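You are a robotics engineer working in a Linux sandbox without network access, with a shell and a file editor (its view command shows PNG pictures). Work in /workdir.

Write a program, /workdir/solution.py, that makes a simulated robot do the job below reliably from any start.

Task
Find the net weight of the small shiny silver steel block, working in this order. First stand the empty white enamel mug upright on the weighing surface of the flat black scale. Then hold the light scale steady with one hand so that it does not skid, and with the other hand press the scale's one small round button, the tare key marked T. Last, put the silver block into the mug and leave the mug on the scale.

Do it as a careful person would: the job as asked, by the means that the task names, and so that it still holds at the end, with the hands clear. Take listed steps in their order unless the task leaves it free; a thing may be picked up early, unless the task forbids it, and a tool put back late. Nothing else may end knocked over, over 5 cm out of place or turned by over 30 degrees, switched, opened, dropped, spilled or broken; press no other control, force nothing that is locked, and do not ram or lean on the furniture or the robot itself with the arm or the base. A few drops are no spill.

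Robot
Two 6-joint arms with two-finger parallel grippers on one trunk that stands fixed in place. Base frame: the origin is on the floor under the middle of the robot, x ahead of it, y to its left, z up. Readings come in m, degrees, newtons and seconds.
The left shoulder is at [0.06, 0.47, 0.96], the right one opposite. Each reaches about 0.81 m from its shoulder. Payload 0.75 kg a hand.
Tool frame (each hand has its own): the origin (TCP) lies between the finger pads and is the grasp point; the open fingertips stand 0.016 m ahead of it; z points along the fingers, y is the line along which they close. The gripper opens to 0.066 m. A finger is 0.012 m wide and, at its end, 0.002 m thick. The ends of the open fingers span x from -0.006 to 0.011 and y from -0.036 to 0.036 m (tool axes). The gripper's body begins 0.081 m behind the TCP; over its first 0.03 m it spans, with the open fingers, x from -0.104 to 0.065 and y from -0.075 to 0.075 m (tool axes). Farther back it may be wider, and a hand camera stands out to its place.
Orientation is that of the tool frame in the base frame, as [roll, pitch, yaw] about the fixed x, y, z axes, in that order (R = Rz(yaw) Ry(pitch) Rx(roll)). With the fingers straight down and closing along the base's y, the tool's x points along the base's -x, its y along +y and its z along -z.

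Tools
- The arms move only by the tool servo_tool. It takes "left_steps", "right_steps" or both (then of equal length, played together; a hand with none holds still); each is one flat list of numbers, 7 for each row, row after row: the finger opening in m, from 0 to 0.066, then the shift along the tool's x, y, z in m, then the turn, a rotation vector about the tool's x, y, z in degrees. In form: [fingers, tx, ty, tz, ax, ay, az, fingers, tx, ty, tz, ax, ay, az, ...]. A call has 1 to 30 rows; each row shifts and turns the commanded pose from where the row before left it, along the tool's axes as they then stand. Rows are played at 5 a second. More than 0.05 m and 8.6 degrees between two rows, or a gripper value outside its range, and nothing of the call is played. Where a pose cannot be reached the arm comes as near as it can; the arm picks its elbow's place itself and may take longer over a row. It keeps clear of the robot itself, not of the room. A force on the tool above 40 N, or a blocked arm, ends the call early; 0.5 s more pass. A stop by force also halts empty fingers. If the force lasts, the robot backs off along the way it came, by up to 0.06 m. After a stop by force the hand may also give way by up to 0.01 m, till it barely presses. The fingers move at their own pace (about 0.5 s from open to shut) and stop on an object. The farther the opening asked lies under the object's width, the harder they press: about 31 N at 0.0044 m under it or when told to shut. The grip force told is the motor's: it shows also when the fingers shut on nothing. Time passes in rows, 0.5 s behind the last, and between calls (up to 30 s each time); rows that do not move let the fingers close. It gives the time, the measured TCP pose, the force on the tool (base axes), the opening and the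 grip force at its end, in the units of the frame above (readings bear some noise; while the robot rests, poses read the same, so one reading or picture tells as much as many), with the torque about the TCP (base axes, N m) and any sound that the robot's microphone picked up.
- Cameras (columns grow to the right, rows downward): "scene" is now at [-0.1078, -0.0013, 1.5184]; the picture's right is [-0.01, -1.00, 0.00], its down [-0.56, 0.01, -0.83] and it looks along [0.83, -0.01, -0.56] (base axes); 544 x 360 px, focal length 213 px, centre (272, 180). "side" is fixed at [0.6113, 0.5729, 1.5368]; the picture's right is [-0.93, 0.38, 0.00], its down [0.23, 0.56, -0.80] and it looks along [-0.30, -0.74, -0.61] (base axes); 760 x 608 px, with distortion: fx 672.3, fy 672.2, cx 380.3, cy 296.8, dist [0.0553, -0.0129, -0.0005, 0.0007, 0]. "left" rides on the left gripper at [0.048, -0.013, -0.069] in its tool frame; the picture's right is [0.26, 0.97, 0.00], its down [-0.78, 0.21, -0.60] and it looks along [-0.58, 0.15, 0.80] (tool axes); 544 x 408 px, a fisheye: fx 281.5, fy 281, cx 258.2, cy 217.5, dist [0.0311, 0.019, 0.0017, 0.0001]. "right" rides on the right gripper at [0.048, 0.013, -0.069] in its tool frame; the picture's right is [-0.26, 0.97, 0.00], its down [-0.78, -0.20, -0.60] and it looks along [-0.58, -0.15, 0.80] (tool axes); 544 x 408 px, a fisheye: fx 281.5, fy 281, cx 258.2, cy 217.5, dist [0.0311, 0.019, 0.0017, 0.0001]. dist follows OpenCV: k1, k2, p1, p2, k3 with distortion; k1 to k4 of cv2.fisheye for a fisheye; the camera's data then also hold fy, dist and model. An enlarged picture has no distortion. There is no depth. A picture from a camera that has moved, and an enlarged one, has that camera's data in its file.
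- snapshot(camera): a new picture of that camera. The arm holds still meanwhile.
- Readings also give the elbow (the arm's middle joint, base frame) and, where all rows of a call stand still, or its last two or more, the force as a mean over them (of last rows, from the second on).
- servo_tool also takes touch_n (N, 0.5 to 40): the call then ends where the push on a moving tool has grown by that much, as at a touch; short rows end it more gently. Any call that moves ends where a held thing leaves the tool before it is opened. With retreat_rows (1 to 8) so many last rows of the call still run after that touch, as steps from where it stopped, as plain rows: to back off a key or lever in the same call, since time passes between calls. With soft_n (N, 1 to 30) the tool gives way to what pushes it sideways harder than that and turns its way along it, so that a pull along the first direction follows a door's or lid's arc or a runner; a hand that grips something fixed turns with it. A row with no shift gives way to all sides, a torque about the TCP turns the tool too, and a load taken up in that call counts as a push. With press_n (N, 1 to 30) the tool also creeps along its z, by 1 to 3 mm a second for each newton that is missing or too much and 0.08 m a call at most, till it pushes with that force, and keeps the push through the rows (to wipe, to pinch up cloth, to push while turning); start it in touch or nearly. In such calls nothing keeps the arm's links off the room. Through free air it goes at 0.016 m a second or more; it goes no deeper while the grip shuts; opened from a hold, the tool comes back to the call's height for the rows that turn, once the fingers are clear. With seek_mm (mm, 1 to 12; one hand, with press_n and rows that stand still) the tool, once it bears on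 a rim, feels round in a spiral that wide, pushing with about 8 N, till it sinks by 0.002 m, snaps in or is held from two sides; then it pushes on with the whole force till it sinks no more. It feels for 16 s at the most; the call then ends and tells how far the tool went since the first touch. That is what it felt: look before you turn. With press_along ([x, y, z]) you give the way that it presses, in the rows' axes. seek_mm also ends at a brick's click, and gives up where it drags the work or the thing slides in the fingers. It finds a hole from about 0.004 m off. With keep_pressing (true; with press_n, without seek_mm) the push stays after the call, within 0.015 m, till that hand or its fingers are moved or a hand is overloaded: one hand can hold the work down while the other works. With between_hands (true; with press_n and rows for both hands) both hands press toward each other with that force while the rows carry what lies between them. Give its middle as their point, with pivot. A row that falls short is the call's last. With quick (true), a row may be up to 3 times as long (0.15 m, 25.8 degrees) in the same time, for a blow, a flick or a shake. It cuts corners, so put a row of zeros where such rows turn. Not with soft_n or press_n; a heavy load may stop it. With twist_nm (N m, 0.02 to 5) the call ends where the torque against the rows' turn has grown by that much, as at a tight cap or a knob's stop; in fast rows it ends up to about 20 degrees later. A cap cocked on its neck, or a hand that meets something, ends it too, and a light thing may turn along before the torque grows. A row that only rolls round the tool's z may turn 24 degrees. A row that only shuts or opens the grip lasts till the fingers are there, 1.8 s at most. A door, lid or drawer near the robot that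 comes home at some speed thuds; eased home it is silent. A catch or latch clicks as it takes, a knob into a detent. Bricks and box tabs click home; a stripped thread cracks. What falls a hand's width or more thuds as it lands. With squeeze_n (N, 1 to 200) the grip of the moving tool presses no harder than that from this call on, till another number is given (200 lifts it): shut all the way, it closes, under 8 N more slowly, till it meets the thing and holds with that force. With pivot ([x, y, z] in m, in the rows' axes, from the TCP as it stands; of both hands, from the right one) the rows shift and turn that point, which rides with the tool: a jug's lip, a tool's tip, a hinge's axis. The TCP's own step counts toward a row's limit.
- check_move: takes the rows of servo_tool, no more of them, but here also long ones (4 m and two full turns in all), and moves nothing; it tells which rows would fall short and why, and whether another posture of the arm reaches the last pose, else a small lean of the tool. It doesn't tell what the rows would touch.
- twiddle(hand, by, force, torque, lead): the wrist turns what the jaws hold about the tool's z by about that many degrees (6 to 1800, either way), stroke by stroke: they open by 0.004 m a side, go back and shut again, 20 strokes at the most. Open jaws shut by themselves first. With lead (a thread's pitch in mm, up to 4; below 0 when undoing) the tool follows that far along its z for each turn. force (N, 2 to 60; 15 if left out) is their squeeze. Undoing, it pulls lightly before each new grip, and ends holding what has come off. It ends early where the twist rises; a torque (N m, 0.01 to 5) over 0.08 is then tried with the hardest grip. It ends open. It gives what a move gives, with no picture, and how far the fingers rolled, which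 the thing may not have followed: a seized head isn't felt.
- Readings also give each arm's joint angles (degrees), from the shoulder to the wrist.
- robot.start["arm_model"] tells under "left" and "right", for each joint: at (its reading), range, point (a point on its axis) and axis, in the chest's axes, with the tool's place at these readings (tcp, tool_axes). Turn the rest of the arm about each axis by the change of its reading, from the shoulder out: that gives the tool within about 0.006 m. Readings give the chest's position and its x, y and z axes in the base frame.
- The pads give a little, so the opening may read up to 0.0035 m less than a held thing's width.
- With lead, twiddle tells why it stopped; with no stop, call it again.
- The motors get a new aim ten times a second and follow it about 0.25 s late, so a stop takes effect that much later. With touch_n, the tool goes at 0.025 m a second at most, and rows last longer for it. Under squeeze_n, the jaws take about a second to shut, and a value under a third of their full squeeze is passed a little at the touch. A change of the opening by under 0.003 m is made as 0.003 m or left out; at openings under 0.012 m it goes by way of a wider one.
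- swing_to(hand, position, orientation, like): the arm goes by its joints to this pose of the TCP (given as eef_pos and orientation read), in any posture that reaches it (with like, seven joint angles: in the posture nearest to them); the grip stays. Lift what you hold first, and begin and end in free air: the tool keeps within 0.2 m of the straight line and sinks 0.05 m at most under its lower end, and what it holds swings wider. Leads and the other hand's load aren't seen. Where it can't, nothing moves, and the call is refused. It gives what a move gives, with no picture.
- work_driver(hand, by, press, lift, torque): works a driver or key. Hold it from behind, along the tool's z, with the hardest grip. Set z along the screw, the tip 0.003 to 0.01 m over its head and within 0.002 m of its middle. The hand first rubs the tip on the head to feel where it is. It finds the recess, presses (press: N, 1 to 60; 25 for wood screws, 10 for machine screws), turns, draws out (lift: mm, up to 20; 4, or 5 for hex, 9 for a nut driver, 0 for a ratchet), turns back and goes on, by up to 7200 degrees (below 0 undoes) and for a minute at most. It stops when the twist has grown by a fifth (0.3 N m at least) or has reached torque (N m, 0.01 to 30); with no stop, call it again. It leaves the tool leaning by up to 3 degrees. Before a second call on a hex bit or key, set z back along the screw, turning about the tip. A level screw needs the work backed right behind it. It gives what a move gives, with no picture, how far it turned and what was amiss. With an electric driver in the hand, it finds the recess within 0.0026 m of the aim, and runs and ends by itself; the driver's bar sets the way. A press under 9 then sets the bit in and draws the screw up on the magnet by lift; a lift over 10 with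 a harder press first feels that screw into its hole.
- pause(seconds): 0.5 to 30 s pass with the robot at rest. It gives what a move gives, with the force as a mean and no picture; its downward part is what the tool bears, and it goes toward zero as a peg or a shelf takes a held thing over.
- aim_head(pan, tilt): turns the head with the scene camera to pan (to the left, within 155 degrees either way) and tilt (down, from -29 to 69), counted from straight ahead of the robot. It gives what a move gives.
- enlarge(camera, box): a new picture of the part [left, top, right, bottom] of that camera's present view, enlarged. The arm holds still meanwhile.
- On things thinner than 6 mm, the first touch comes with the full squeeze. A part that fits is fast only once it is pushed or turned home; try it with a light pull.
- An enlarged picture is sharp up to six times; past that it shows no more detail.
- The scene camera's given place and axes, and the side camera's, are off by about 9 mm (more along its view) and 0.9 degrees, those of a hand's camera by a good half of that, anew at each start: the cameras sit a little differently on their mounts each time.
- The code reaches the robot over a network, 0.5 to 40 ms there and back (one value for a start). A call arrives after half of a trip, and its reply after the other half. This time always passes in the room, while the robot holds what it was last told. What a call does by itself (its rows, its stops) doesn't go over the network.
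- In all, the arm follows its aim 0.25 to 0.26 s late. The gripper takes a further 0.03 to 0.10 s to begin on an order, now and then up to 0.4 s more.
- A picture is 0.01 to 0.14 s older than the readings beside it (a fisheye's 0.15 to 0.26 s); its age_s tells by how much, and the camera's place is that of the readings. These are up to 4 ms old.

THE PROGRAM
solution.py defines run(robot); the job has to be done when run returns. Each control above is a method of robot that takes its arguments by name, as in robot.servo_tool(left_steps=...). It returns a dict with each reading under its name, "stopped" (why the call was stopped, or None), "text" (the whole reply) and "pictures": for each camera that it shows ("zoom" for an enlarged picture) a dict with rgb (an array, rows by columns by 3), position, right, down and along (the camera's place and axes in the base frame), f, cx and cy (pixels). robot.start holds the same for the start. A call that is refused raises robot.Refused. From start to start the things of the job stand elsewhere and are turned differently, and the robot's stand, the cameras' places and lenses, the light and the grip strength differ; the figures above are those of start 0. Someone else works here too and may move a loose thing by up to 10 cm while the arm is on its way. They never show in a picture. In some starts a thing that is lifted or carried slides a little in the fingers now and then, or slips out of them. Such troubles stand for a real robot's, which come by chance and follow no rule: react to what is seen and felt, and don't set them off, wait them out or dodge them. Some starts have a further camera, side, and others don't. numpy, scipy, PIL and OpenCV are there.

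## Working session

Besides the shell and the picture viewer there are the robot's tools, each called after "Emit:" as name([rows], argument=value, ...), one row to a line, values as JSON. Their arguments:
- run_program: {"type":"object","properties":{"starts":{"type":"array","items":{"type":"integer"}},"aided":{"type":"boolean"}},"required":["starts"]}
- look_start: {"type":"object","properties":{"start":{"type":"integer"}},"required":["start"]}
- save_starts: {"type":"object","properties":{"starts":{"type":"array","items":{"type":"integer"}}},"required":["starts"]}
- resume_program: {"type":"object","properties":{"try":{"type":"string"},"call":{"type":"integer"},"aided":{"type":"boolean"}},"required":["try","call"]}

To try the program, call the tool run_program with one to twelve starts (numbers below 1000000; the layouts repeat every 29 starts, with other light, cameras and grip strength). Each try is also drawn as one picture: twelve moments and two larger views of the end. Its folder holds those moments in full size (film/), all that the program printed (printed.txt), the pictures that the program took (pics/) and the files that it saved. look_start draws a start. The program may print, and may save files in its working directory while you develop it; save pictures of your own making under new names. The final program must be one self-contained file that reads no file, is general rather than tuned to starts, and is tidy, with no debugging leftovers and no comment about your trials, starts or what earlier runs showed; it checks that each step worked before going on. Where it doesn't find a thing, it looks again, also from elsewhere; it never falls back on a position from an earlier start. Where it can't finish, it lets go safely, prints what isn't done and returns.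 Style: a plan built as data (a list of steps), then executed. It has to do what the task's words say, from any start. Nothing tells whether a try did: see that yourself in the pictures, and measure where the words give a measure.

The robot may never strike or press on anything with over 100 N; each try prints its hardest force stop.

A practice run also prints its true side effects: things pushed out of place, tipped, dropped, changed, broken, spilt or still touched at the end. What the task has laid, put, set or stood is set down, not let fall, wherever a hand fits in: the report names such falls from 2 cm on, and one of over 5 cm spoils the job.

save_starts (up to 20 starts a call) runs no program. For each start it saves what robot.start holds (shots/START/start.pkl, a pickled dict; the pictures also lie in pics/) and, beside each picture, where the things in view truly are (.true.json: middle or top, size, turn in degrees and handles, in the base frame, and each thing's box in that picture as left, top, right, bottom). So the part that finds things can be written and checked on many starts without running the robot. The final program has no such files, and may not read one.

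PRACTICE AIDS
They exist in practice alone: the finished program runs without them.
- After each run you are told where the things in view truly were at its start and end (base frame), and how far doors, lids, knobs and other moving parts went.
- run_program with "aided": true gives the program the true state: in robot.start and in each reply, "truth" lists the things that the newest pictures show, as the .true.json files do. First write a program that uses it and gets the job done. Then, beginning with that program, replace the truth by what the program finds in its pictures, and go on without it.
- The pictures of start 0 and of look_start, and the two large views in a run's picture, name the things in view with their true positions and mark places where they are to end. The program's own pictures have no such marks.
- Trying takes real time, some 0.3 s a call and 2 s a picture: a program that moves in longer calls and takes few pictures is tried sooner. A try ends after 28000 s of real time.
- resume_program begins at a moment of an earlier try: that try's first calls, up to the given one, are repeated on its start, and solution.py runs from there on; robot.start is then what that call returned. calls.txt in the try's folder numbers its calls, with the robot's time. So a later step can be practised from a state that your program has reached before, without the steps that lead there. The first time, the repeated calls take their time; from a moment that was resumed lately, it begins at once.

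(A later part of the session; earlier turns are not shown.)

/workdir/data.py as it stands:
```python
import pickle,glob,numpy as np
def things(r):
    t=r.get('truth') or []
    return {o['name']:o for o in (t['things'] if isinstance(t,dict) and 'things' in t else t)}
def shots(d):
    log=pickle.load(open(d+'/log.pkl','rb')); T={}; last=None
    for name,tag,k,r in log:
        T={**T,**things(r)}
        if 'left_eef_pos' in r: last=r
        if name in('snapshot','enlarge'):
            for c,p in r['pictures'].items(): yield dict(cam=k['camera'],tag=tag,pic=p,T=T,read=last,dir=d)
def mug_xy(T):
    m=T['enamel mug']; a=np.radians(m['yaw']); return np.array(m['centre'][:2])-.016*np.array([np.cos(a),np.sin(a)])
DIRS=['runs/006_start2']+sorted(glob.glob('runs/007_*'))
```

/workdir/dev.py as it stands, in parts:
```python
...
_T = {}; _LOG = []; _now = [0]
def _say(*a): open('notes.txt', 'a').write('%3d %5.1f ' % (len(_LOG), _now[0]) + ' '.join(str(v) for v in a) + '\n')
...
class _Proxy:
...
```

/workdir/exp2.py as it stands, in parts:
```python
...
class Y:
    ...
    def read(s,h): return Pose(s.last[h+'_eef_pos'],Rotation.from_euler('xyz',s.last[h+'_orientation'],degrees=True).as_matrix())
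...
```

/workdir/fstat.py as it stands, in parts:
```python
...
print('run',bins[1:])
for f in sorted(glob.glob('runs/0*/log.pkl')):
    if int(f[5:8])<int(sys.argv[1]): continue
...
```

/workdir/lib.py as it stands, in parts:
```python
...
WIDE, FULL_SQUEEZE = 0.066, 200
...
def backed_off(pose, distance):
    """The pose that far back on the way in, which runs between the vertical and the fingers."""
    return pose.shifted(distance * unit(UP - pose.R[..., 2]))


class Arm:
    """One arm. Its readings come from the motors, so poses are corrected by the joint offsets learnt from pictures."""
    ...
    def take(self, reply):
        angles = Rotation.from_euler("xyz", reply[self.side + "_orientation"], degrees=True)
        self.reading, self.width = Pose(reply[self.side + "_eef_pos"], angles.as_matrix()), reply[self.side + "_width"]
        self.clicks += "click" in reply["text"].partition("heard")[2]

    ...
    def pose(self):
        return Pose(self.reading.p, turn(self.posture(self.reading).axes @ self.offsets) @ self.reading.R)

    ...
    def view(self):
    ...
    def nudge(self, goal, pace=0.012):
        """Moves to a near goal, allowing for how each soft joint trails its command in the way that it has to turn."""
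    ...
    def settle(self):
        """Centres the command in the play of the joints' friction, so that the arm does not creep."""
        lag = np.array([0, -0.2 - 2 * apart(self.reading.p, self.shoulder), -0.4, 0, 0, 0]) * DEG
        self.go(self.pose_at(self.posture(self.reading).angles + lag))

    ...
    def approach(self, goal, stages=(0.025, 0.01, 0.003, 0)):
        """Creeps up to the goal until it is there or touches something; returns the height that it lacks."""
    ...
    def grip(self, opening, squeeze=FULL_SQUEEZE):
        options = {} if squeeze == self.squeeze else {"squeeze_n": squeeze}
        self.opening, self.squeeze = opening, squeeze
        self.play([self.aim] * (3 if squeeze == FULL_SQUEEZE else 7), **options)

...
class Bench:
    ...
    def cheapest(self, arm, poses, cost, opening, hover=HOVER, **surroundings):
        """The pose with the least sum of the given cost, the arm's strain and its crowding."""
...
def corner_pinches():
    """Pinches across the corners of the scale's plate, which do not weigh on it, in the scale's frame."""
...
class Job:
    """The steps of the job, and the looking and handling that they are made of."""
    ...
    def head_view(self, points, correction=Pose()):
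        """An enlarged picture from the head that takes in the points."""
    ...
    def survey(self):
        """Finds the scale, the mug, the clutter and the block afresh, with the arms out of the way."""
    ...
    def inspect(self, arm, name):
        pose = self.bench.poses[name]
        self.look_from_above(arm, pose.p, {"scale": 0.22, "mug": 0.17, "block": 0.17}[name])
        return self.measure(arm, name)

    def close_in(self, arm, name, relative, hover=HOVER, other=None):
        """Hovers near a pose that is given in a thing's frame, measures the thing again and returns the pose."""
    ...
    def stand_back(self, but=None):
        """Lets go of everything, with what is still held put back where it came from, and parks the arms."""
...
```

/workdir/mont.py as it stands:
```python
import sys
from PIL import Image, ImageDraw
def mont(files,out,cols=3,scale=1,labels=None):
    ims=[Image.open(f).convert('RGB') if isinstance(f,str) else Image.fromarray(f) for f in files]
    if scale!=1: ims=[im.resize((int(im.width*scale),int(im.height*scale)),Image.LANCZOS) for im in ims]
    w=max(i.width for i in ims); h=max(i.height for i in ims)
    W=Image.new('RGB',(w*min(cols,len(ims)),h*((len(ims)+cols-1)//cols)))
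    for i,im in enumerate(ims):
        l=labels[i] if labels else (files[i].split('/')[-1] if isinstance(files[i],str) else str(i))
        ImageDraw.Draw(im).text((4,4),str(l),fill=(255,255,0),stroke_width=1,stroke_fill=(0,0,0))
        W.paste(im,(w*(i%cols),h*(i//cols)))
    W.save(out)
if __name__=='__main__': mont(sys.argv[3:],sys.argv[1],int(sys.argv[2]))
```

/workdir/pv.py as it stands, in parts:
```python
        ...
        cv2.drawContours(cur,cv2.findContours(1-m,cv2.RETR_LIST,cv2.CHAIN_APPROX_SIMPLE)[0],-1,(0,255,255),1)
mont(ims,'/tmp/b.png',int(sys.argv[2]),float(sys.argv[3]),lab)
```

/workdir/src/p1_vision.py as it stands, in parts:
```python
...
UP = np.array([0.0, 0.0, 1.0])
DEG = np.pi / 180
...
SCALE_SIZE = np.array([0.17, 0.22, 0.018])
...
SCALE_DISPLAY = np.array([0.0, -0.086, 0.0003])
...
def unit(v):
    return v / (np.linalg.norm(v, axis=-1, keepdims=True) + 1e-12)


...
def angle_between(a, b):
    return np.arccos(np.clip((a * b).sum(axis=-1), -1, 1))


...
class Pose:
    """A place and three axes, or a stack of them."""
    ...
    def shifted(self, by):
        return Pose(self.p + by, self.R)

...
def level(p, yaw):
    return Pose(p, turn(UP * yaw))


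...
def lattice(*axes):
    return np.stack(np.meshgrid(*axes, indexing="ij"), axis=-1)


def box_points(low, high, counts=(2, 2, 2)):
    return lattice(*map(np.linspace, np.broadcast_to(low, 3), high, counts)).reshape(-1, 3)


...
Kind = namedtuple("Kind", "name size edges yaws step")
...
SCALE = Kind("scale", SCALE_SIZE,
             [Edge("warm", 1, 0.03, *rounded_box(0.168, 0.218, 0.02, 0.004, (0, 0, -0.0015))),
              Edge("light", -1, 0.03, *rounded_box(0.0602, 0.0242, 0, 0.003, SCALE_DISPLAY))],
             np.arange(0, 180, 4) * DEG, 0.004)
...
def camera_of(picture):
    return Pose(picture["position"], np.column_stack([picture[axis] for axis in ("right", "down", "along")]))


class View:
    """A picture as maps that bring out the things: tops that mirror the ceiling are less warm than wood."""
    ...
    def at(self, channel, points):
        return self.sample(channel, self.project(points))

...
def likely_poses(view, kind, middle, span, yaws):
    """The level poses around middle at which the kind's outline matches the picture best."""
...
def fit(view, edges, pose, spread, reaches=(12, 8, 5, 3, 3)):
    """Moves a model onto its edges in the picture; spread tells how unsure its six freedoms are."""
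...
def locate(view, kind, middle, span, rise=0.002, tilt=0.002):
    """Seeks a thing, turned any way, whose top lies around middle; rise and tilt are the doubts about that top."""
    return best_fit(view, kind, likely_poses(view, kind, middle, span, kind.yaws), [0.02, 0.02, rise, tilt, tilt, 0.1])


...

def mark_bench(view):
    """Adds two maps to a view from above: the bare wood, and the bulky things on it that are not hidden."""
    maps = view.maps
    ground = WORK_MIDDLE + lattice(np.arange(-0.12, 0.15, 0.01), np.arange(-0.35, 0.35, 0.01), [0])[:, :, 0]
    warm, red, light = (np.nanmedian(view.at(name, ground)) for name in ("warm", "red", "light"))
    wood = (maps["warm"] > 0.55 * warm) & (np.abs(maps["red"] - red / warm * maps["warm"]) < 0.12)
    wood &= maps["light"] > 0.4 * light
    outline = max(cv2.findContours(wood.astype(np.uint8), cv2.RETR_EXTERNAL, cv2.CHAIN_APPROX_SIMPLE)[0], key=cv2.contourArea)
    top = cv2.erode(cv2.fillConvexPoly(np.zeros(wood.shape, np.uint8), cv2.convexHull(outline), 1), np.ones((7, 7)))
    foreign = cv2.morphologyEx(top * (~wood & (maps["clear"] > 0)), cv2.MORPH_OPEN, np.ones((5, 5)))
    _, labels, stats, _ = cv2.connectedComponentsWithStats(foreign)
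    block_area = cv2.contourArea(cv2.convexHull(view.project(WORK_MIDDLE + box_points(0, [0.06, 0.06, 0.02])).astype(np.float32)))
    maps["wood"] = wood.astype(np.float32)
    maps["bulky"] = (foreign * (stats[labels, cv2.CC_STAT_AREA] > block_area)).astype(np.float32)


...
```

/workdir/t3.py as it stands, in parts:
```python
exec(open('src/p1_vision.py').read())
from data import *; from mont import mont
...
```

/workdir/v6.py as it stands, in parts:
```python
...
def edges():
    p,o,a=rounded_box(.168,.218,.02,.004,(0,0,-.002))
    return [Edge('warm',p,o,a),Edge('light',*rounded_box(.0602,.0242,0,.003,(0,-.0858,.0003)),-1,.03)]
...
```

Emit:
run_program(starts=[19], aided=true)

```text
start 19: the program ran to its end; ended at 265 s after 136 calls; force stops 0; side effects: none; picture: runs/017_start19/film.png
truly, at the start (base frame, m): enamel mug middle [0.372, -0.02, 0.94], turned 142.0 degrees; parts scale pan top [0.524, 0.17, 0.918], turned 176.0 degrees; parts scale middle [0.525, 0.188, 0.909], turned 176.0 degrees; hydraulic shop press middle [-2.18, -0.47, 0.765], turned 90.0 degrees; parts scale tare button middle [0.476, 0.278, 0.919], slid to -0.0 (shut 0.0, open 0.002); steel spacer block middle [0.382, 0.159, 0.907], turned -145.0 degrees; wire splice with sleeve middle [0.4, -0.55, 0.907], turned 100.0 degrees; tinned lug on a board middle [0.4, -0.37, 0.911], turned -90.0 degrees; dial gauge plunger middle [0.55, -0.29, 1.054], slid to -0.0 (shut 0.0, open 0.03); solder spool middle [0.5, -0.403, 0.914], turned -90.0 degrees; tapper spindle middle [0.46, -0.81, 1.06], slid to 0.0 (shut 0.0, open 0.012); dial gauge stand middle [0.563, -0.29, 0.995], turned -90.0 degrees; finishing rag middle [0.533, 0.364, 0.902], its own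 corners [[0.613, 0.328, 0.901], [0.609, 0.328, 0.903], [0.46, 0.331, 0.901], [0.457, 0.334, 0.901]], 55% lying open; powder coated bracket middle [0.34, 0.55, 0.917], turned 100.0 degrees
truly, at the end (base frame, m): enamel mug middle [0.544, 0.228, 0.958], turned -159.0 degrees; parts scale pan top [0.529, 0.177, 0.918], turned 176.0 degrees; parts scale middle [0.53, 0.195, 0.909], turned 176.0 degrees; hydraulic shop press middle [-2.18, -0.47, 0.765], turned 90.0 degrees; parts scale tare button middle [0.481, 0.284, 0.919], slid to -0.0 (shut 0.0, open 0.002); steel spacer block middle [0.382, 0.159, 0.907], turned -145.0 degrees; paint shaker switch middle [0.654, 0.11, 0.929], turned to -0.0 degrees (shut 0.0, open 50.0); powder coated bracket middle [0.34, 0.55, 0.917], turned 100.0 degrees; soldering iron lead middle [0.624, -0.144, 0.906]; tape drawer middle [0.476, 0.302, 0.765], slid to 0.0 (shut 0.0, open 0.328); finishing rag middle [0.533, 0.364, 0.902], its own corners [[0.613, 0.328, 0.901], [0.609, 0.328, 0.903], [0.46, 0.331, 0.901], [0.457, 0.334, 0.901]], 55% lying open; gummed carburetor middle [0.42, 0.65, 0.926], turned 105.0 degrees; screwdriver drawer middle [0.476, -0.203, 0.765], slid to -0.0 (shut 0.0, open 0.328); paint shaker middle [0.773, 0.17, 0.935], turned -90.0 degrees; paint shaker cradle middle [0.78, 0.17, 1.001], turned to -40.0 degrees (shut -40.0, open 40.0); dial gauge stand middle [0.563, -0.29, 0.995], turned -90.0 degrees
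truly, parts that move: parts scale tare button slides from 0 (shut) to 2 (open) mm: -0 at the start, -0 to -0 on the way, -0 at the end; dial gauge plunger slides from 0 (shut) to 30 (open) mm: -0 at the start, -0 to -0 on the way, -0 at the end; tapper spindle slides from 0 (shut) to 12 (open) mm: 0 at the start, 0 to 0 on the way, 0 at the end; paint shaker switch turns from 0 (shut) to 50 (open) degrees: -0 at the start, -0 to -0 on the way, -0 at the end; paint shaker cradle turns from -40 (shut) to 40 (open) degrees: -40 at the start, -40 to -40 on the way, -40 at the end; ultrasonic cleaner switch turns from 0 (shut) to 50 (open) degrees: -0 at the start, -0 to -0 on the way, -0 at the end; tape drawer slides from 0 (shut) to 328 (open) mm: 0 at the start, 0 to 0 on the way, 0 at the end; screwdriver drawer slides from 0 (shut) to 328 (open) mm: -0 at the start, -0 to -0 on the way, -0 at the end
```

```bash
cd /workdir && for d in runs/017_*; do echo $d; grep -E 'READ|SETB' $d/notes.txt | sed -E 's/ +/ /g; s/READ //' | cut -c1-160; done
```

```text
runs/017_start19
 62 70.9 creep -0.3 0 [-0.5 0. -1.5] [-0.2 -1.1 -4.5] [-0.03 0.18 0.36 -0.08 -0.1 0.12] [-1.5, -2.0, 3.1]
 64 82.2 creep -0.8 -0.4 [-0.2 -0.3 -0.7] [ 0.2 0. -0.5] [-0.01 0.13 -0.24 0.2 0.29 -0.12] [-3.6, -5.6, 0.4]
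 66 93.4 creep -1.4 -0.4 [ 0.1 -0.1 0.1] [ 0. -0.3 -0.1] [ 0. -0. -0.03 0.01 0.15 0.05] [0.1, 1.1, -0.5]
 68 104.7 creep -2.0 -0.4 [-0.1 -0.4 -0.3] [ 0. -0.5 1.2] [-0.02 -0.19 0.16 -0.07 -0.06 0.03] [4.3, 7.1, 0.1]
 70 115.9 creep -0.8 0 [ 0.1 -0.2 -0.9] [ 0. -1.3 -2.7] [-0.02 0.06 0.26 -0.22 0.08 0.19] [-0.1, -0.7, 1.4]
 72 127.2 creep -0.3 -0.4 [ 0.1 0.1 -0.1] [-0.1 -0.8 -3.3] [-0.02 0.16 0.21 -0.1 -0.02 0.1 ] [-1.6, -3.3, 2.0]
 84 137.4 sq2 t48 [525. 188. 909.] 176.0 [0.9, 0.918] w 0.0661 0.0 z 924.6
 85 141.1 gripped [526. 188. 909.] 176.0 [0.9, 0.918] w 0.0399 2.1 z 923.7
 86 145.3 wait [526. 189. 909.] 176.0 [0.9, 0.918] w 0.0399 2.5 z 923.5
 87 149.4 wait [526. 189. 909.] 176.0 [0.9, 0.918] w 0.0399 2.3 z 923.5
 88 153.5 wait [526. 189. 909.] 176.0 [0.9, 0.918] w 0.0399 2.9 z 923.4
 89 154.9 open [526. 189. 909.] 176.0 [0.9, 0.918] w 0.0658 0.1 z 922.9
101 165.6 sq3-freeze t48 [526. 189. 909.] 176.0 [0.9, 0.918] w 0.0658 0.1 z 923.3
102 169.1 shut [526. 190. 909.] 176.0 [0.9, 0.918] w 0.0416 2.5 z 922.4
103 171.9 gripped [526. 190. 909.] 176.0 [0.9, 0.918] w 0.0416 2.1 z 922.5
104 174.4 SETBACK the left arm was stopped: stopped in row 8 (right hand): the held thing left the tool; the commanded pose is now the measured one
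105 175.7 open [526. 190. 909.] 176.0 [0.9, 0.918] w 0.0658 0.1 z 922.3
117 186.5 sq3-less t48 [526. 190. 909.] 176.0 [0.9, 0.918] w 0.0658 0.0 z 922.7
118 190.1 shut [528. 191. 909.] 176.0 [0.9, 0.918] w 0.0392 3.1 z 922.9
119 191.9 gripped [529. 192. 909.] 176.0 [0.9, 0.918] w 0.0392 0.1 z 923.6
120 194.6 wait [529. 192. 909.] 176.0 [0.9, 0.918] w 0.0392 0.0 z 923.2
121 198.8 wait [529. 192. 909.] 176.0 [0.9, 0.918] w 0.0392 0.1 z 922.9
122 202.9 wait [529. 192. 909.] 176.0 [0.9, 0.918] w 0.0392 0.0 z 922.7
123 204.2 open [529. 192. 909.] 176.0 [0.9, 0.918] w 0.0661 0.1 z 922.9
136 215.7 fixed t48 [529. 192. 909.] 176.0 [0.9, 0.918] w 0.0661 0.0 z 921.7
137 219.3 gripped [528. 193. 909.] 176.0 [0.9, 0.918] w 0.0392 0.6 z 921.4
138 223.4 wait [528. 193. 909.] 176.0 [0.9, 0.918] w 0.0388 0.1 z 921.3
139 227.5 wait [528. 193. 909.] 176.0 [0.9, 0.918] w 0.0388 0.1 z 921.2
140 231.7 wait [528. 193. 909.] 176.0 [0.9, 0.918] w 0.0388 0.2 z 921.1
141 233.0 open [528. 193. 909.] 176.0 [0.9, 0.918] w 0.0661 0.1 z 921.1
153 244.0 steps t48 [528. 193. 909.] 176.0 [0.9, 0.918] w 0.0661 0.0 z 923.6
154 245.4 step 0.0540 [528. 193. 909.] 176.0 [0.9, 0.918] w 0.0539 0.0 z 923.6
155 246.5 step 0.0508 [528. 193. 909.] 176.0 [0.9, 0.918] w 0.0511 0.1 z 924.1
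156 247.6 step 0.0476 [528. 193. 909.] 176.0 [0.9, 0.918] w 0.0479 0.0 z 924.2
157 248.8 step 0.0444 [529. 193. 909.] 176.0 [0.9, 0.918] w 0.0444 0.9 z 924.7
158 250.1 step 0.0412 [530. 195. 909.] 176.0 [0.9, 0.918] w 0.0399 1.9 z 924.7
158 250.1 gripped [530. 195. 909.] 176.0 [0.9, 0.918] w 0.0399 1.9 z 924.7
159 254.2 wait [530. 195. 909.] 176.0 [0.9, 0.918] w 0.0395 1.3 z 924.4
160 258.4 wait [530. 195. 909.] 176.0 [0.9, 0.918] w 0.0395 0.7 z 924.0
161 262.5 wait [530. 195. 909.] 176.0 [0.9, 0.918] w 0.0395 0.8 z 923.8
162 263.8 open [530. 195. 909.] 176.0 [0.9, 0.918] w 0.0661 0.1 z 923.8
```

```bash
cd /workdir
cat > o1.py <<'E'
# collects rectified display samples from all logs -> disp.pkl
import sys,glob,pickle
exec(open('src/p1_vision.py').read())
from data import things
from mont import mont
out=[]
for f in sorted(glob.glob('runs/0*/log.pkl')):
    if int(f[5:8]) not in(9,10,12,14,17): continue
    T={}
    for i,(n,t,k,r) in enumerate(pickle.load(open(f,'rb'))):
        if n=='locate': continue
        T.update(things(r))
        if n in('enlarge','snapshot') and k['camera']!='side' and not(n=='snapshot' and k['camera']=='scene') and 'parts scale' in T:
            pic=list(r['pictures'].values())[0]; v=View(pic,camera_of(pic)); o=T['parts scale']
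            S=level([*o['centre'][:2],.918],o['yaw']*DEG)
            best=None
            if n=='enlarge' and pic['f']>900:
                # display alone
                edge=SCALE.edges[1]; kind=Kind('d',SCALE_SIZE,[edge._replace(points=edge.points-SCALE_DISPLAY)],np.zeros(1),.001)
                c=[fit(v,kind.edges,P,[.01,.01,.001,.01,.01,.05],(6,4,3)) for P in likely_poses(v,kind,S(SCALE_DISPLAY),(.04,.04),np.array([S.yaw]))]
                b=max(c,key=lambda f:f.count)
                if b.share>.6 and b.count>30: best=b.pose*Pose(-SCALE_DISPLAY)
            else:
                b=locate(v,SCALE,S.p,(.06,.06),rise=.01,tilt=.05)
                if b:
                    P=b.pose if np.cos(b.pose.yaw-S.yaw)>0 else b.pose*level((0,0,0),np.pi)
                    b=fit(v,SCALE.edges[1:],P,[.003,.003,.001,.005,.005,.02],(6,4,3))
                    if b.share>.6 and b.count>30: best=b.pose
            if best is None: continue
            g=SCALE_DISPLAY+lattice(np.arange(-.033,.0331,.0004),np.arange(.014,-.0141,-.0004),[0])[:,:,0].transpose(1,0,2)
            im=np.nan_to_num(v.at('light',best(g)))
            out.append((f[5:-8],i+1,k['camera'],pic['f'],im))
pickle.dump(out,open('disp.pkl','wb')); print(len(out))
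ims=[np.repeat((np.clip(o[4]/o[4].max(),0,1)*255).astype('uint8')[...,None],3,2) for o in out]
mont(ims,'/tmp/b.png',8,1,['%s %d %s'%(o[0][:3],o[1],o[2][0]) for o in out])
E
python3 o1.py
```

```text
86
```

View /tmp/b.png

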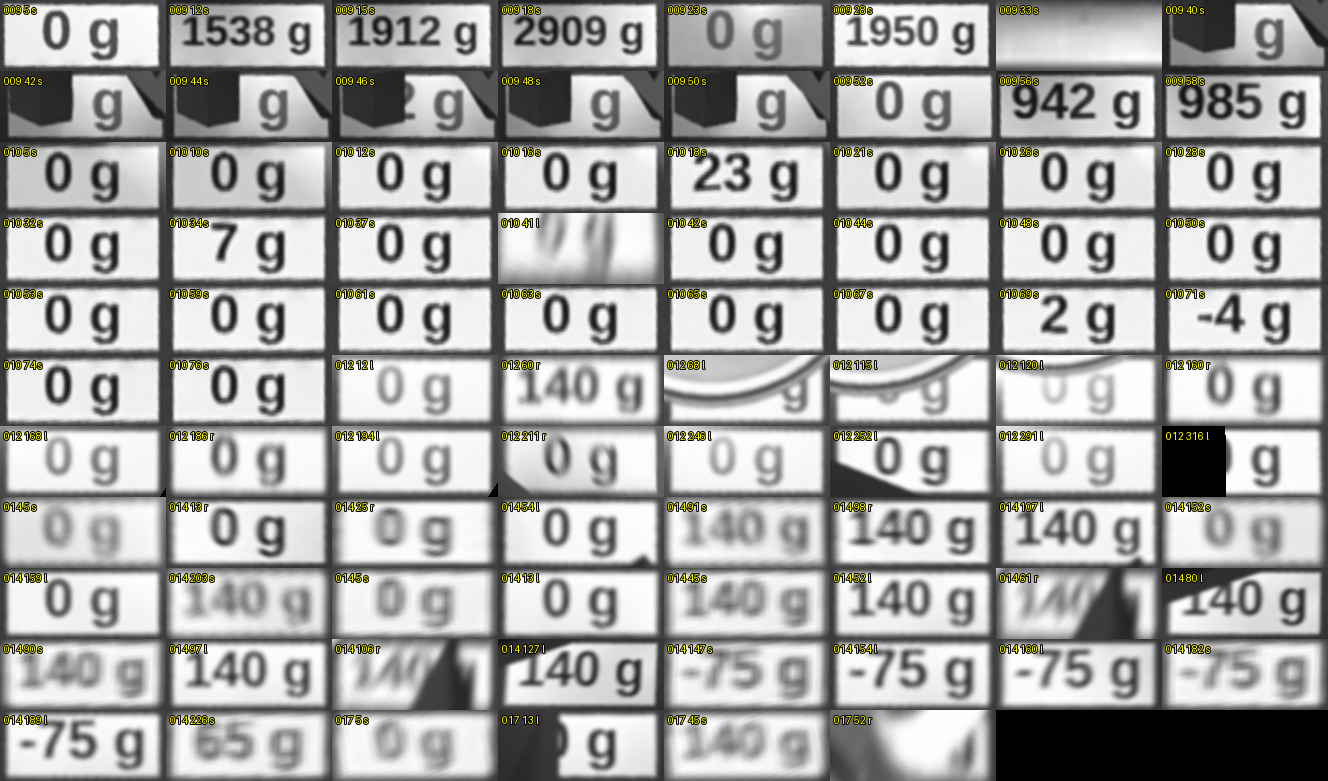

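```bash
cd /workdir && python3 - <<'E'
import pickle,numpy as np
from data import things
log=pickle.load(open('runs/010_start14/log.pkl','rb'))
for i,(n,t,k,r) in enumerate(log):
    if n=='enlarge':
        p=[x for x in log[:i] if x[0] in('servo_tool','pause')]
        if not p: continue
        q=p[-1][3]; o=things(r).get('parts scale',{})
        print(i+1,t,o.get('centre'),o.get('foot_top_z'),q['left_width'],q['left_gripper_force'],q['left_eef_pos'],q['right_width'],q['right_gripper_force'],q['right_eef_pos'])
E
cat e7.py | head -60
```

```text
10 open [0.549, 0.086, 0.909] [0.9, 0.918] 0.0659 0.1 [0.4461, 0.1591, 0.9246] 0.0659 0.1 [0.252, -0.4697, 1.1561]
12 shut 6 [0.554, 0.084, 0.909] [0.9, 0.919] 0.0349 3.5 [0.4482, 0.1621, 0.9233] 0.0659 0.1 [0.2517, -0.4699, 1.1558]
16 wait [0.554, 0.084, 0.909] [0.9, 0.919] 0.0349 3.6 [0.4483, 0.1621, 0.9233] 0.0659 0.1 [0.2515, -0.47, 1.1558]
18 down [0.557, 0.083, 0.91] [0.9, 0.92] 0.0304 4.2 [0.4493, 0.1626, 0.9232] 0.0659 0.0 [0.2515, -0.4697, 1.1557]
21 off [0.556, 0.082, 0.909] [0.9, 0.918] 0.0659 0.0 [0.4441, 0.1623, 0.9865] 0.0659 0.0 [0.2515, -0.4697, 1.1559]
26 open [0.556, 0.082, 0.909] [0.9, 0.918] 0.0659 0.0 [0.4546, 0.157, 0.9242] 0.0659 0.2 [0.2514, -0.4697, 1.1561]
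28 shut 15 [0.57, 0.075, 0.909] [0.9, 0.918] 0.0 0.4 [0.4565, 0.1603, 0.9223] 0.0659 0.1 [0.2514, -0.4699, 1.1563]
32 wait [0.57, 0.075, 0.909] [0.9, 0.918] 0.0 0.6 [0.4565, 0.1602, 0.9223] 0.0659 0.0 [0.2513, -0.4699, 1.1565]
34 down [0.57, 0.075, 0.909] [0.9, 0.918] 0.0 0.6 [0.4568, 0.1596, 0.9222] 0.0659 0.1 [0.2513, -0.4699, 1.1565]
37 off [0.571, 0.074, 0.909] [0.9, 0.918] 0.0659 0.0 [0.4536, 0.1576, 0.9878] 0.0659 0.2 [0.2513, -0.4699, 1.1566]
42 open [0.571, 0.074, 0.909] [0.9, 0.918] 0.0659 0.1 [0.4778, 0.1453, 0.926] 0.0659 0.0 [0.2512, -0.4699, 1.1567]
44 shut 10 [0.572, 0.074, 0.909] [0.9, 0.918] 0.0498 8.7 [0.4746, 0.1424, 0.9247] 0.0659 0.1 [0.2511, -0.4699, 1.1567]
48 wait [0.572, 0.074, 0.909] [0.9, 0.918] 0.0498 8.2 [0.4746, 0.1424, 0.9247] 0.0659 0.3 [0.251, -0.47, 1.1568]
50 down [0.572, 0.074, 0.909] [0.9, 0.918] 0.0498 8.6 [0.4748, 0.1423, 0.9246] 0.0659 0.1 [0.251, -0.47, 1.1568]
53 off [0.572, 0.074, 0.909] [0.9, 0.918] 0.0657 0.1 [0.4769, 0.1441, 0.993] 0.0659 0.0 [0.2509, -0.47, 1.1568]
59 in 0.012 [0.572, 0.074, 0.909] [0.9, 0.918] 0.0189 0.0 [0.5431, 0.1861, 0.9199] 0.0659 0.1 [0.2507, -0.4699, 1.1571]
61 in 0.008 [0.572, 0.074, 0.909] [0.9, 0.918] 0.0189 0.0 [0.5433, 0.1834, 0.9197] 0.0659 0.0 [0.2507, -0.4699, 1.1571]
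63 in 0.005 [0.572, 0.074, 0.909] [0.9, 0.918] 0.0189 0.1 [0.543, 0.1801, 0.92] 0.0659 0.1 [0.2507, -0.4699, 1.1571]
65 in 0.002 [0.572, 0.074, 0.909] [0.9, 0.918] 0.0189 0.1 [0.5418, 0.1752, 0.9199] 0.0659 0.1 [0.2507, -0.4699, 1.1571]
67 in -0.001 [0.572, 0.074, 0.909] [0.9, 0.918] 0.0189 0.0 [0.5426, 0.173, 0.9198] 0.0659 0.0 [0.2506, -0.4699, 1.1571]
69 in -0.004 [0.572, 0.074, 0.909] [0.9, 0.918] 0.0187 0.1 [0.5429, 0.1722, 0.9199] 0.0659 0.1 [0.2506, -0.4699, 1.1571]
71 in -0.007 [0.573, 0.073, 0.909] [0.9, 0.918] 0.0189 0.0 [0.5438, 0.1711, 0.92] 0.0659 0.0 [0.2506, -0.4699, 1.1572]
74 wait [0.573, 0.072, 0.909] [0.9, 0.918] 0.0189 0.1 [0.5442, 0.1698, 0.9198] 0.0659 0.1 [0.2506, -0.4699, 1.1572]
76 off [0.573, 0.071, 0.909] [0.9, 0.918] 0.0189 0.0 [0.5431, 0.1964, 0.9822] 0.0659 0.2 [0.2505, -0.4699, 1.1572]
def run(robot):
    x=Y(robot); x.park(); S=x.scale(); h='left'
    def z(tag):
        x.zoom(S([0,-.086,0]),tag); N=x.scale(); x.say('   scale moved',(S.inverse()*N).p*1000,np.degrees(N.yaw-S.yaw).round(2), {k:v for k,v in x.T['parts scale'].items() if k in('tilt','tipped')})
    z('start')
    # corner pinch
    for tilt,sq in ((45,6),(45,15),(10,10)):
        S=x.scale(); c=S([.085,.11,0]); b=S.R@np.array([1,1,0])/2**.5
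        az=np.degrees(np.arctan2(-b[1],-b[0])); R=toolR(az,tilt); p=c-b*.022-[0,0,.009]
        x.go(h,at(p+[0,0,.09],R),w=.066,step=.04,tag='over'); x.go(h,at(p+[0,0,.02],R),tag='near')
        x.go(h,at(p+[0,0,.003],R),step=.005,tag='down'); x.call('snapshot','corner',camera=h); z('open')
        x.go(h,w=0,hold=6,squeeze_n=sq,tag='shut %g'%sq); z('shut %g'%sq); x.call('snapshot','pinch',camera=h)
        x.call('pause',seconds=4); x.go(h,tag='wait'); z('wait')
        x.go(h,at(p+[0,0,-.003],R),step=.003,tag='push down'); z('down')
        x.go(h,w=.066,hold=3,tag='open'); x.go(h,at(p+[0,0,.09],R),tag='up'); z('off')
    # side push
    S=x.scale(); b=S.R@[1,0,0]; c=S([.085,.03,-.009]); az=np.degrees(np.arctan2(-b[1],-b[0])); R=toolR(az,50)
    x.go(h,at(c+b*.03+[0,0,.09],R),w=.02,step=.04,tag='over'); x.go(h,at(c+b*.03+[0,0,.02],R),tag='near'); x.go(h,at(c+b*.03+[0,0,.004],R),step=.005,tag='down')
    x.call('snapshot','side',camera=h)
    for d in (.012,.008,.005,.002,-.001,-.004,-.007):
        x.go(h,at(c+b*d+[0,0,.004],R),step=.003,hold=2,tag='in %g'%d); z('in %g'%d)
    x.call('pause',seconds=4); x.go(h,hold=2,tag='wait'); z('wait')
    x.go(h,at(c+b*.03+[0,0,.09],R),tag='up'); z('off')
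    x.save()
```

```bash
cd /workdir && cat > o2.py <<'E'
import pickle,cv2,numpy as np
from mont import mont
D=pickle.load(open('disp.pkl','rb'))
ims=[]
for font in (cv2.FONT_HERSHEY_SIMPLEX,cv2.FONT_HERSHEY_DUPLEX,cv2.FONT_HERSHEY_COMPLEX):
    im=np.full((110,800,3),255,'uint8'); cv2.putText(im,'0123456789-g',(5,80),font,3,(0,0,0),15); ims.append(im)
from PIL import Image,ImageDraw,ImageFont
im=Image.new('RGB',(800,110),'white'); ImageDraw.Draw(im).text((5,80),'0123456789-g',font=ImageFont.load_default(100),fill='black',stroke_width=3,anchor='ls'); ims.append(np.array(im))
s=np.hstack([o[4][5:-5,10:115] for o in D if (o[0][:3],o[1]) in(('009',12),('009',18),('009',56),('010',34))]); s=cv2.resize((s*255).astype('uint8'),(800,110)); ims.append(np.dstack([s]*3))
mont(ims,'/tmp/b.png',1,1,['']*5)
E
python3 o2.py
```

```text
(no output)
```

View /tmp/b.png

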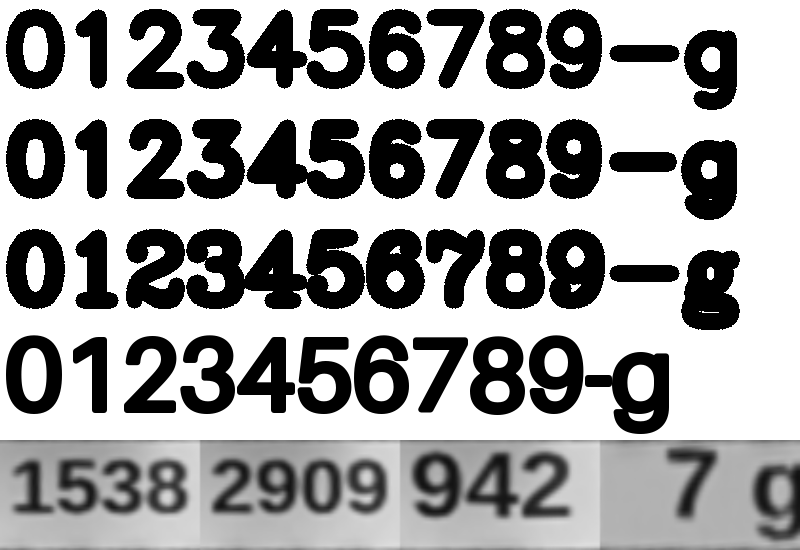

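```bash
cd /workdir && cat > o3.py <<'E'
import pickle,cv2,numpy as np
from scipy.ndimage import map_coordinates
D={(o[0][:3],o[1],o[0]):o[4] for o in pickle.load(open('disp.pkl','rb'))}
lab={('009',12):'1538',('009',15):'1912',('009',18):'2909',('009',28):'1950',('009',56):'942',('009',58):'985',('010',12):'0',('010',16):'0',('010',18):'23',('010',34):'7',('010',69):'2',('010',71):'-4',('014',154):'-75',('014',160):'-75',('014',52):'140',('014',97):'140'}
acc={}
for (r,c,_),im in D.items():
    if (r,c) not in lab: continue
    t=lab[r,c]+' g'; adv=np.array([{'-':.333,' ':.278,'g':.611}.get(ch,.556) for ch in t]); em=min(21.6,51.8/adv.sum())
    mid=(np.cumsum(adv)-adv/2-adv.sum()/2)*em
    for ch,m,a in zip(t,mid,adv):
        if ch==' ': continue
        x=m+((np.arange(28)+.5)/28-.5)*a*em-.2; y=em*((-.085 if ch=='g' else .097)+(.5-(np.arange(36)+.5)/36)*.72)
        cell=map_coordinates(im,np.meshgrid((14-y)/.4,(x+33)/.4,indexing='ij'),order=1).reshape(9,4,7,4).mean((1,3))
        w=im[10:-10,12:-12]; acc.setdefault(ch,[]).append((np.percentile(w,85)-cell)/(np.percentile(w,85)-np.percentile(w,2)))
G={k:np.mean(v,0) for k,v in acc.items()}; G['6']=G['9'][::-1,::-1]
for row in range(9): print(' '.join(''.join('.+#'[int(v>.28)+int(v>.66)] for v in G[ch][row]) for ch in '0123456789-g'))
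E
python3 o3.py
```

```text
.+###+. .+##+.. .+###+. ++###+. ...+#+. +####+. ..++#+. +#####+ +####+. +####+. ....... .##+##.
+##+##. +###+.. +#++##. +#++##. ..+###. +#+++.. .+####+ .+++##+ ##++##. ##++#+. ....... +#+.+#+
+#+.+#+ ++##+.. ++..+#+ ++..##+ ..####. +#+.... .##+.++ ....#+. ##+.##. ##..##+ ....... +#..+#+
+#+.+#+ ..+#+.. ...+##. ..++#+. .+#+##. +####+. +##+++. ...+#+. +##+#+. ##.+##+ ....... +#..+#+
+#..+#+ ..+#+.. ..+##+. ..+##+. +#++##. +#++##+ +###### ..+#+.. +####+. ######+ .+++++. +#+.+#+
+#+.+#+ ..+#+.. .+##+.. ...+##+ ##++##+ ....+#+ +##+.## ..+#+.. ##..+#+ .+++##+ ++###+. .##+##+
+#+.+#+ ..+#+.. +##.... ++..+#+ +#####+ ++..+#+ +##..## ..##... ##..+#+ ++.+##. ....... ..+++#+
.####+. ++###++ ###+++. +##+##+ ...+##. +#####. .+#++## .+#+... +#++##. +####+. ....... .++.+#.
.++#+.. ++###++ ++++++. .+##++. ....++. .+##+.. .+####+ ..++... .+##++. .+#++.. ....... .+###+.
```

```bash
cd /workdir && python3 - <<'E'
p='/workdir/src/p1_vision.py'; s=open(p).read()
s=s.replace('''def mark_bench(view):''','''FONT = """
.+###+. .+##+.. .+###+. .+###+. ...+#+. +####+. .+###+. +#####+ .+###+. .+###+. ....... .+#++#+
+##+##+ +###+.. +#++##+ +#++##+ ..+###. +#+++.. +##++#+ .+++##+ +#+.+#+ +#++##+ ....... +#+.+#+
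+#+.+#+ ++##+.. ++..+#+ ++..+#+ ..####. +#+.... +#+..+. ....#+. +#+.+#+ +#..+#+ ....... +#..+#+
+#+.+#+ ..+#+.. ...+##. ..++#+. .+#+##. +####+. +#+##+. ...+#+. .+###+. +#+.+#+ ....... +#..+#+
+#+.+#+ ..+#+.. ..+##+. ..+##+. +#++##. +#++##+ +##+##+ ..+#+.. .####+. +#####+ .+++++. +#+.+#+
+#+.+#+ ..+#+.. .+##+.. ...+##+ ##++##+ ....+#+ +#+..#+ ..+#+.. +#..+#+ .++++#+ .+###+. .##+##+
+#+.+#+ ..+#+.. +##.... ++..+#+ +#####+ ++..+#+ +#+.+#+ ..##... +#..+#+ .+..+#+ ....... ..+++#+
.#####. ++###++ +##++++ +##+##+ ...+##. +##+##. +##+##+ .+#+... +##+##+ +##+##. ....... .++.+#.
.++#+.. +#####+ +#####+ .+###+. ....++. .+##+.. .+###+. .+#+... .+###+. .+##+.. ....... .+###+.
"""
GLYPHS = dict(zip("0123456789-g", np.array([[".+#".index(dot) for dot in word] for word in FONT.split()]).reshape(9, 12, 7).swapaxes(0, 1)))


def standardised(cells):
    flat = cells.reshape(len(cells), -1)
    return unit(flat - flat.mean(axis=1, keepdims=True))


def read_display(view, scale):
    """The grams on the display, by the centred line of glyphs that fits it best; None if none fits well."""
    frame = fit(view, SCALE.edges[1:], scale, [0.003, 0.003, 0.001, 0.005, 0.005, 0.02], (8, 5, 3))
    rows, columns = lattice(np.linspace(0.34, -0.34, 18), np.linspace(-0.465, 0.465, 14)).T.swapaxes(1, 2)
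    shifts = box_points([-0.001, -0.001, 0], [0.001, 0.001, 0], (5, 5, 1))[:, None, None]
    lines = []
    for form in ("0 g", "00 g", "000 g", "0000 g", "-0 g", "-00 g", "-000 g"):
        widths = np.array([{"0": 0.556, "-": 0.333, " ": 0.278, "g": 0.611}[sign] for sign in form])
        size, text, matches = min(0.0216, 0.0518 / widths.sum()), "", []
        for sign, width, middle in zip(form, widths, np.cumsum(widths) - widths / 2 - widths.sum() / 2):
            if sign != " ":
                cell = size * np.dstack([middle + width * columns, rows + (-0.085 if sign == "g" else 0.097), 0 * rows])
                ink = -view.at("light", frame.pose(SCALE_DISPLAY + cell + shifts).reshape(len(shifts), -1, 3))
                names = "0123456789" if sign == "0" else sign
                match = standardised(ink.reshape(-1, 9, 2, 7, 2).mean(axis=(2, 4))) @ standardised(np.array([GLYPHS[n] for n in names])).T
                match = np.nan_to_num(match).max(axis=0)
                text += names[match.argmax()]
                matches.append(match.max())
        lines.append((min(matches), text))
    match, text = max(lines)
    return int(text[:-1]) if match > 0.75 else None


def mark_bench(view):''')
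open(p,'w').write(s)
E
cat > o4.py <<'E'
import sys,glob,pickle
src=open('src/p1_vision.py').read().replace("    return int(text[:-1]) if match > 0.75 else None","    return sorted(lines)[::-1][:2]")
exec(src)
from data import things
keys={(o[0],o[1]) for o in pickle.load(open('disp.pkl','rb'))}
for f in sorted(glob.glob('runs/0*/log.pkl')):
    if not any(k[0]==f[5:-8] for k in keys): continue
    T={}; out=[]
    for i,(n,t,k,r) in enumerate(pickle.load(open(f,'rb'))):
        if n=='locate': continue
        T.update(things(r))
        if (f[5:-8],i+1) in keys:
            pic=list(r['pictures'].values())[0]; v=View(pic,camera_of(pic)); o=T['parts scale']
            S=level([*o['centre'][:2],.918],o['yaw']*DEG)
            if n=='enlarge' and pic['f']>900:
                edge=SCALE.edges[1]; kind=Kind('d',SCALE_SIZE,[edge._replace(points=edge.points-SCALE_DISPLAY)],np.zeros(1),.001)
                c=[fit(v,kind.edges,P,[.01,.01,.001,.01,.01,.05],(6,4,3)) for P in likely_poses(v,kind,S(SCALE_DISPLAY),(.04,.04),np.array([S.yaw]))]
                P=max(c,key=lambda f:f.count).pose*Pose(-SCALE_DISPLAY)
            else:
                b=locate(v,SCALE,S.p,(.06,.06),rise=.01,tilt=.05); P=b.pose if np.cos(b.pose.yaw-S.yaw)>0 else b.pose*level((0,0,0),np.pi)
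            L=read_display(v,P); out.append('%d%s:%s %.2f(%.2f)'%(i+1,k['camera'][0],L[0][1],L[0][0],L[1][0]))
    print(f[5:-8],' | '.join(out))
E
python3 o4.py
```

```text
009_start22 5s:0g 0.92(0.05) | 12s:1538g 0.89(0.28) | 15s:1912g 0.92(0.26) | 18s:2909g 0.92(0.32) | 23s:0g 0.91(0.06) | 28s:1950g 0.93(0.33) | 33s:777g 0.07(0.06) | 40s:4g 0.44(0.17) | 42s:4g 0.42(0.16) | 44s:4g 0.43(0.18) | 46s:71g 0.45(0.18) | 48s:4g 0.41(0.18) | 50s:4g 0.42(0.16) | 52s:0g 0.90(0.07) | 56s:942g 0.92(0.27) | 58s:985g 0.89(0.34)
010_start14 5s:0g 0.90(0.01) | 10s:0g 0.91(0.02) | 12s:0g 0.89(0.16) | 16s:0g 0.90(0.20) | 18s:23g 0.92(0.23) | 21s:0g 0.90(0.11) | 26s:0g 0.90(0.04) | 28s:0g 0.90(0.30) | 32s:0g 0.90(0.27) | 34s:7g 0.91(0.20) | 37s:0g 0.91(0.22) | 41l:7g 0.41(-0.07) | 42s:0g 0.90(0.22) | 44s:0g 0.91(0.17) | 48s:0g 0.92(0.21) | 50s:0g 0.91(0.21) | 53s:0g 0.91(0.21) | 59s:0g 0.91(0.21) | 61s:0g 0.91(0.21) | 63s:0g 0.91(0.22) | 65s:0g 0.91(0.13) | 67s:0g 0.91(0.21) | 69s:2g 0.91(0.15) | 71s:-4g 0.91(0.25) | 74s:0g 0.91(0.07) | 76s:0g 0.90(0.18)
012_start1 12l:0g 0.89(0.03) | 60r:140g 0.81(0.37) | 68l:1114g 0.29(0.27) | 115l:4g 0.37(0.15) | 120l:7g 0.53(0.18) | 160r:0g 0.86(0.05) | 168l:0g 0.89(0.06) | 186r:0g 0.86(0.07) | 194l:0g 0.89(0.17) | 211r:0g 0.83(0.00) | 246l:0g 0.87(0.03) | 252l:0g 0.90(0.17) | 291l:0g 0.87(0.13) | 316l:0g 0.00(0.00)
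014_start0 5s:0g 0.77(-0.11) | 13r:0g 0.91(0.11) | 25r:0g 0.81(-0.04) | 54l:0g 0.90(-0.00) | 91s:140g 0.70(0.45) | 98r:140g 0.89(0.43) | 107l:140g 0.90(0.32) | 152s:0g 0.76(-0.08) | 159l:0g 0.90(-0.01) | 203s:140g 0.71(0.45)
014_start4 5s:0g 0.79(-0.05) | 13l:0g 0.91(-0.02) | 45s:140g 0.67(0.48) | 52l:140g 0.89(0.31) | 61r:-4g 0.20(0.06) | 80l:740g 0.48(0.42) | 90s:140g 0.68(0.44) | 97l:140g 0.89(0.32) | 106r:-4g 0.18(0.09) | 127l:140g 0.73(0.25) | 147s:-75g 0.78(0.26) | 154l:-75g 0.92(0.37) | 160l:-75g 0.92(0.35) | 182s:-75g 0.78(0.25) | 189l:-75g 0.91(0.33) | 226s:65g 0.65(0.30)
017_start19 5s:0g 0.69(-0.09) | 13l:5g 0.38(0.06) | 45s:140g 0.58(0.28) | 52r:111g 0.16(0.14)
```

```bash
cd /workdir && sed -i 's/if match > 0.75 else None/if match > 0.72 else None/' src/p1_vision.py && cat > e9.py <<'E'
def _exp(robot):
    job = Job(robot); job.stand_back(); job.survey(); L, R = job.arms; bench = job.bench
    def grams():
        o = _T['parts scale']; S = level([*o['centre'][:2], .918], o['yaw'] * DEG)
        v = job.head_view(S(SCALE_DISPLAY + box_points(-.04, [.04, .04, .04])))
        e = SCALE.edges[1]; kind = Kind('d', SCALE_SIZE, [e._replace(points=e.points - SCALE_DISPLAY)], np.zeros(1), .001)
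        c = [fit(v, kind.edges, P, [.01, .01, .001, .01, .01, .05], (6, 4, 3)) for P in likely_poses(v, kind, S(SCALE_DISPLAY), (.04, .04), np.array([S.yaw]))]
        return read_display(v, max(c, key=lambda f: f.count).pose * Pose(-SCALE_DISPLAY))
    def rep(a):
        g = grams(); o = _T['parts scale']; r = _LOG[-1][3]
        return '%sg (%d %d %d w%.1f)' % (g, o['centre'][0] * 1e3, o['centre'][1] * 1e3, o['foot_top_z'][1] * 1e3, a.width * 1e3)
    for a, pitches in ((R, (30, 40, 48, 54)), (L, (0, 10, 20, 30))):
        job.stand_back(); job.inspect(a, 'scale')
        for pitch in pitches:
            for dz in (0, .002):
                try:
                    P, cost, corner = corner_pinches(); t = angle_between(P.R[:, :, 2], -UP) / DEG
                    ch = bench.cheapest(a, bench.poses['scale'] * P, np.where((corner < 2) & (abs(t - pitch) < 1), cost, np.inf), WIDE, touched=['scale'])
                    if ch.cost == np.inf: continue
                    a.approach(job.close_in(a, 'scale', P[ch.index].shifted(UP * dz))); a.settle()
                    out = [rep(a)]; a.grip(0, 2.5); out.append(rep(a))
                    for k in range(2): a.take(robot.pause(seconds=3)); out.append(rep(a))
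                    _say('READ', a.side[0], pitch, dz, *out)
                except Setback as e: pass
                a.grip(WIDE); a.nudge(backed_off(a.pose, .045))
def run(robot):
    try: _exp(_Proxy(robot))
    finally: _pk.dump(_LOG, open('log.pkl', 'wb'))
E
./mk dev e9.py
```

```text
1258 lib.py
```

Emit:
run_program(starts=[14], aided=true)

```text
start 14: the program ran to its end; ended at 382 s after 268 calls; force stops 0; side effects: none; picture: runs/018_start14/film.png
truly, at the start (base frame, m): enamel mug middle [0.404, -0.164, 0.94], turned -127.0 degrees; parts scale pan top [0.531, 0.086, 0.918], turned 91.0 degrees; parts scale middle [0.549, 0.086, 0.909], turned 91.0 degrees; hydraulic shop press middle [-2.13, -0.57, 0.765], turned 90.0 degrees; parts scale tare button middle [0.634, 0.142, 0.919], slid to -0.0 (shut 0.0, open 0.002); steel spacer block middle [0.365, 0.119, 0.907], turned -105.0 degrees; powder coated bracket middle [0.39, 0.45, 0.917], turned 100.0 degrees; finishing rag middle [0.583, 0.264, 0.902], its own corners [[0.663, 0.228, 0.901], [0.659, 0.228, 0.903], [0.51, 0.231, 0.901], [0.507, 0.234, 0.901]], 55% lying open; dial gauge plunger middle [0.6, -0.39, 1.054], slid to -0.0 (shut 0.0, open 0.03)
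truly, at the end (base frame, m): enamel mug middle [0.404, -0.164, 0.94], turned -127.0 degrees; parts scale pan top [0.569, 0.131, 0.918], turned 79.0 degrees; parts scale middle [0.587, 0.128, 0.909], turned 79.0 degrees; hydraulic shop press middle [-2.13, -0.57, 0.765], turned 90.0 degrees; parts scale tare button middle [0.681, 0.166, 0.919], slid to -0.0 (shut 0.0, open 0.002); steel spacer block middle [0.365, 0.119, 0.907], turned -105.0 degrees; finishing rag middle [0.582, 0.263, 0.902], its own corners [[0.663, 0.228, 0.901], [0.659, 0.229, 0.903], [0.502, 0.233, 0.902], [0.507, 0.231, 0.901]], 55% lying open; powder coated bracket middle [0.39, 0.45, 0.917], turned 100.0 degrees; tape drawer middle [0.526, 0.202, 0.765], slid to 0.0 (shut 0.0, open 0.328); ultrasonic cleaner switch middle [0.729, 0.35, 0.954], turned to -0.0 degrees (shut 0.0, open 50.0); tinned lug on a board middle [0.45, -0.47, 0.911], turned -90.0 degrees; paint shaker switch middle [0.704, 0.01, 0.929], turned to -0.0 degrees (shut 0.0, open 50.0); gummed carburetor middle [0.47, 0.55, 0.926], turned 105.0 degrees; wire splice with sleeve middle [0.45, -0.65, 0.907], turned 100.0 degrees; dial gauge plunger middle [0.6, -0.39, 1.054], slid to -0.0 (shut 0.0, open 0.03); paint shaker cradle middle [0.83, 0.07, 1.001], turned to -40.0 degrees (shut -40.0, open 40.0)
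truly, parts that move: parts scale tare button slides from 0 (shut) to 2 (open) mm: -0 at the start, -0 to -0 on the way, -0 at the end; dial gauge plunger slides from 0 (shut) to 30 (open) mm: -0 at the start, -0 to -0 on the way, -0 at the end; paint shaker switch turns from 0 (shut) to 50 (open) degrees: -0 at the start, -0 to -0 on the way, -0 at the end; tape drawer slides from 0 (shut) to 328 (open) mm: 0 at the start, 0 to 0 on the way, 0 at the end; paint shaker cradle turns from -40 (shut) to 40 (open) degrees: -40 at the start, -40 to -40 on the way, -40 at the end; screwdriver drawer slides from 0 (shut) to 328 (open) mm: -0 at the start, -0 to -0 on the way, -0 at the end; ultrasonic cleaner switch turns from 0 (shut) to 50 (open) degrees: -0 at the start, -0 to -0 on the way, -0 at the end
```

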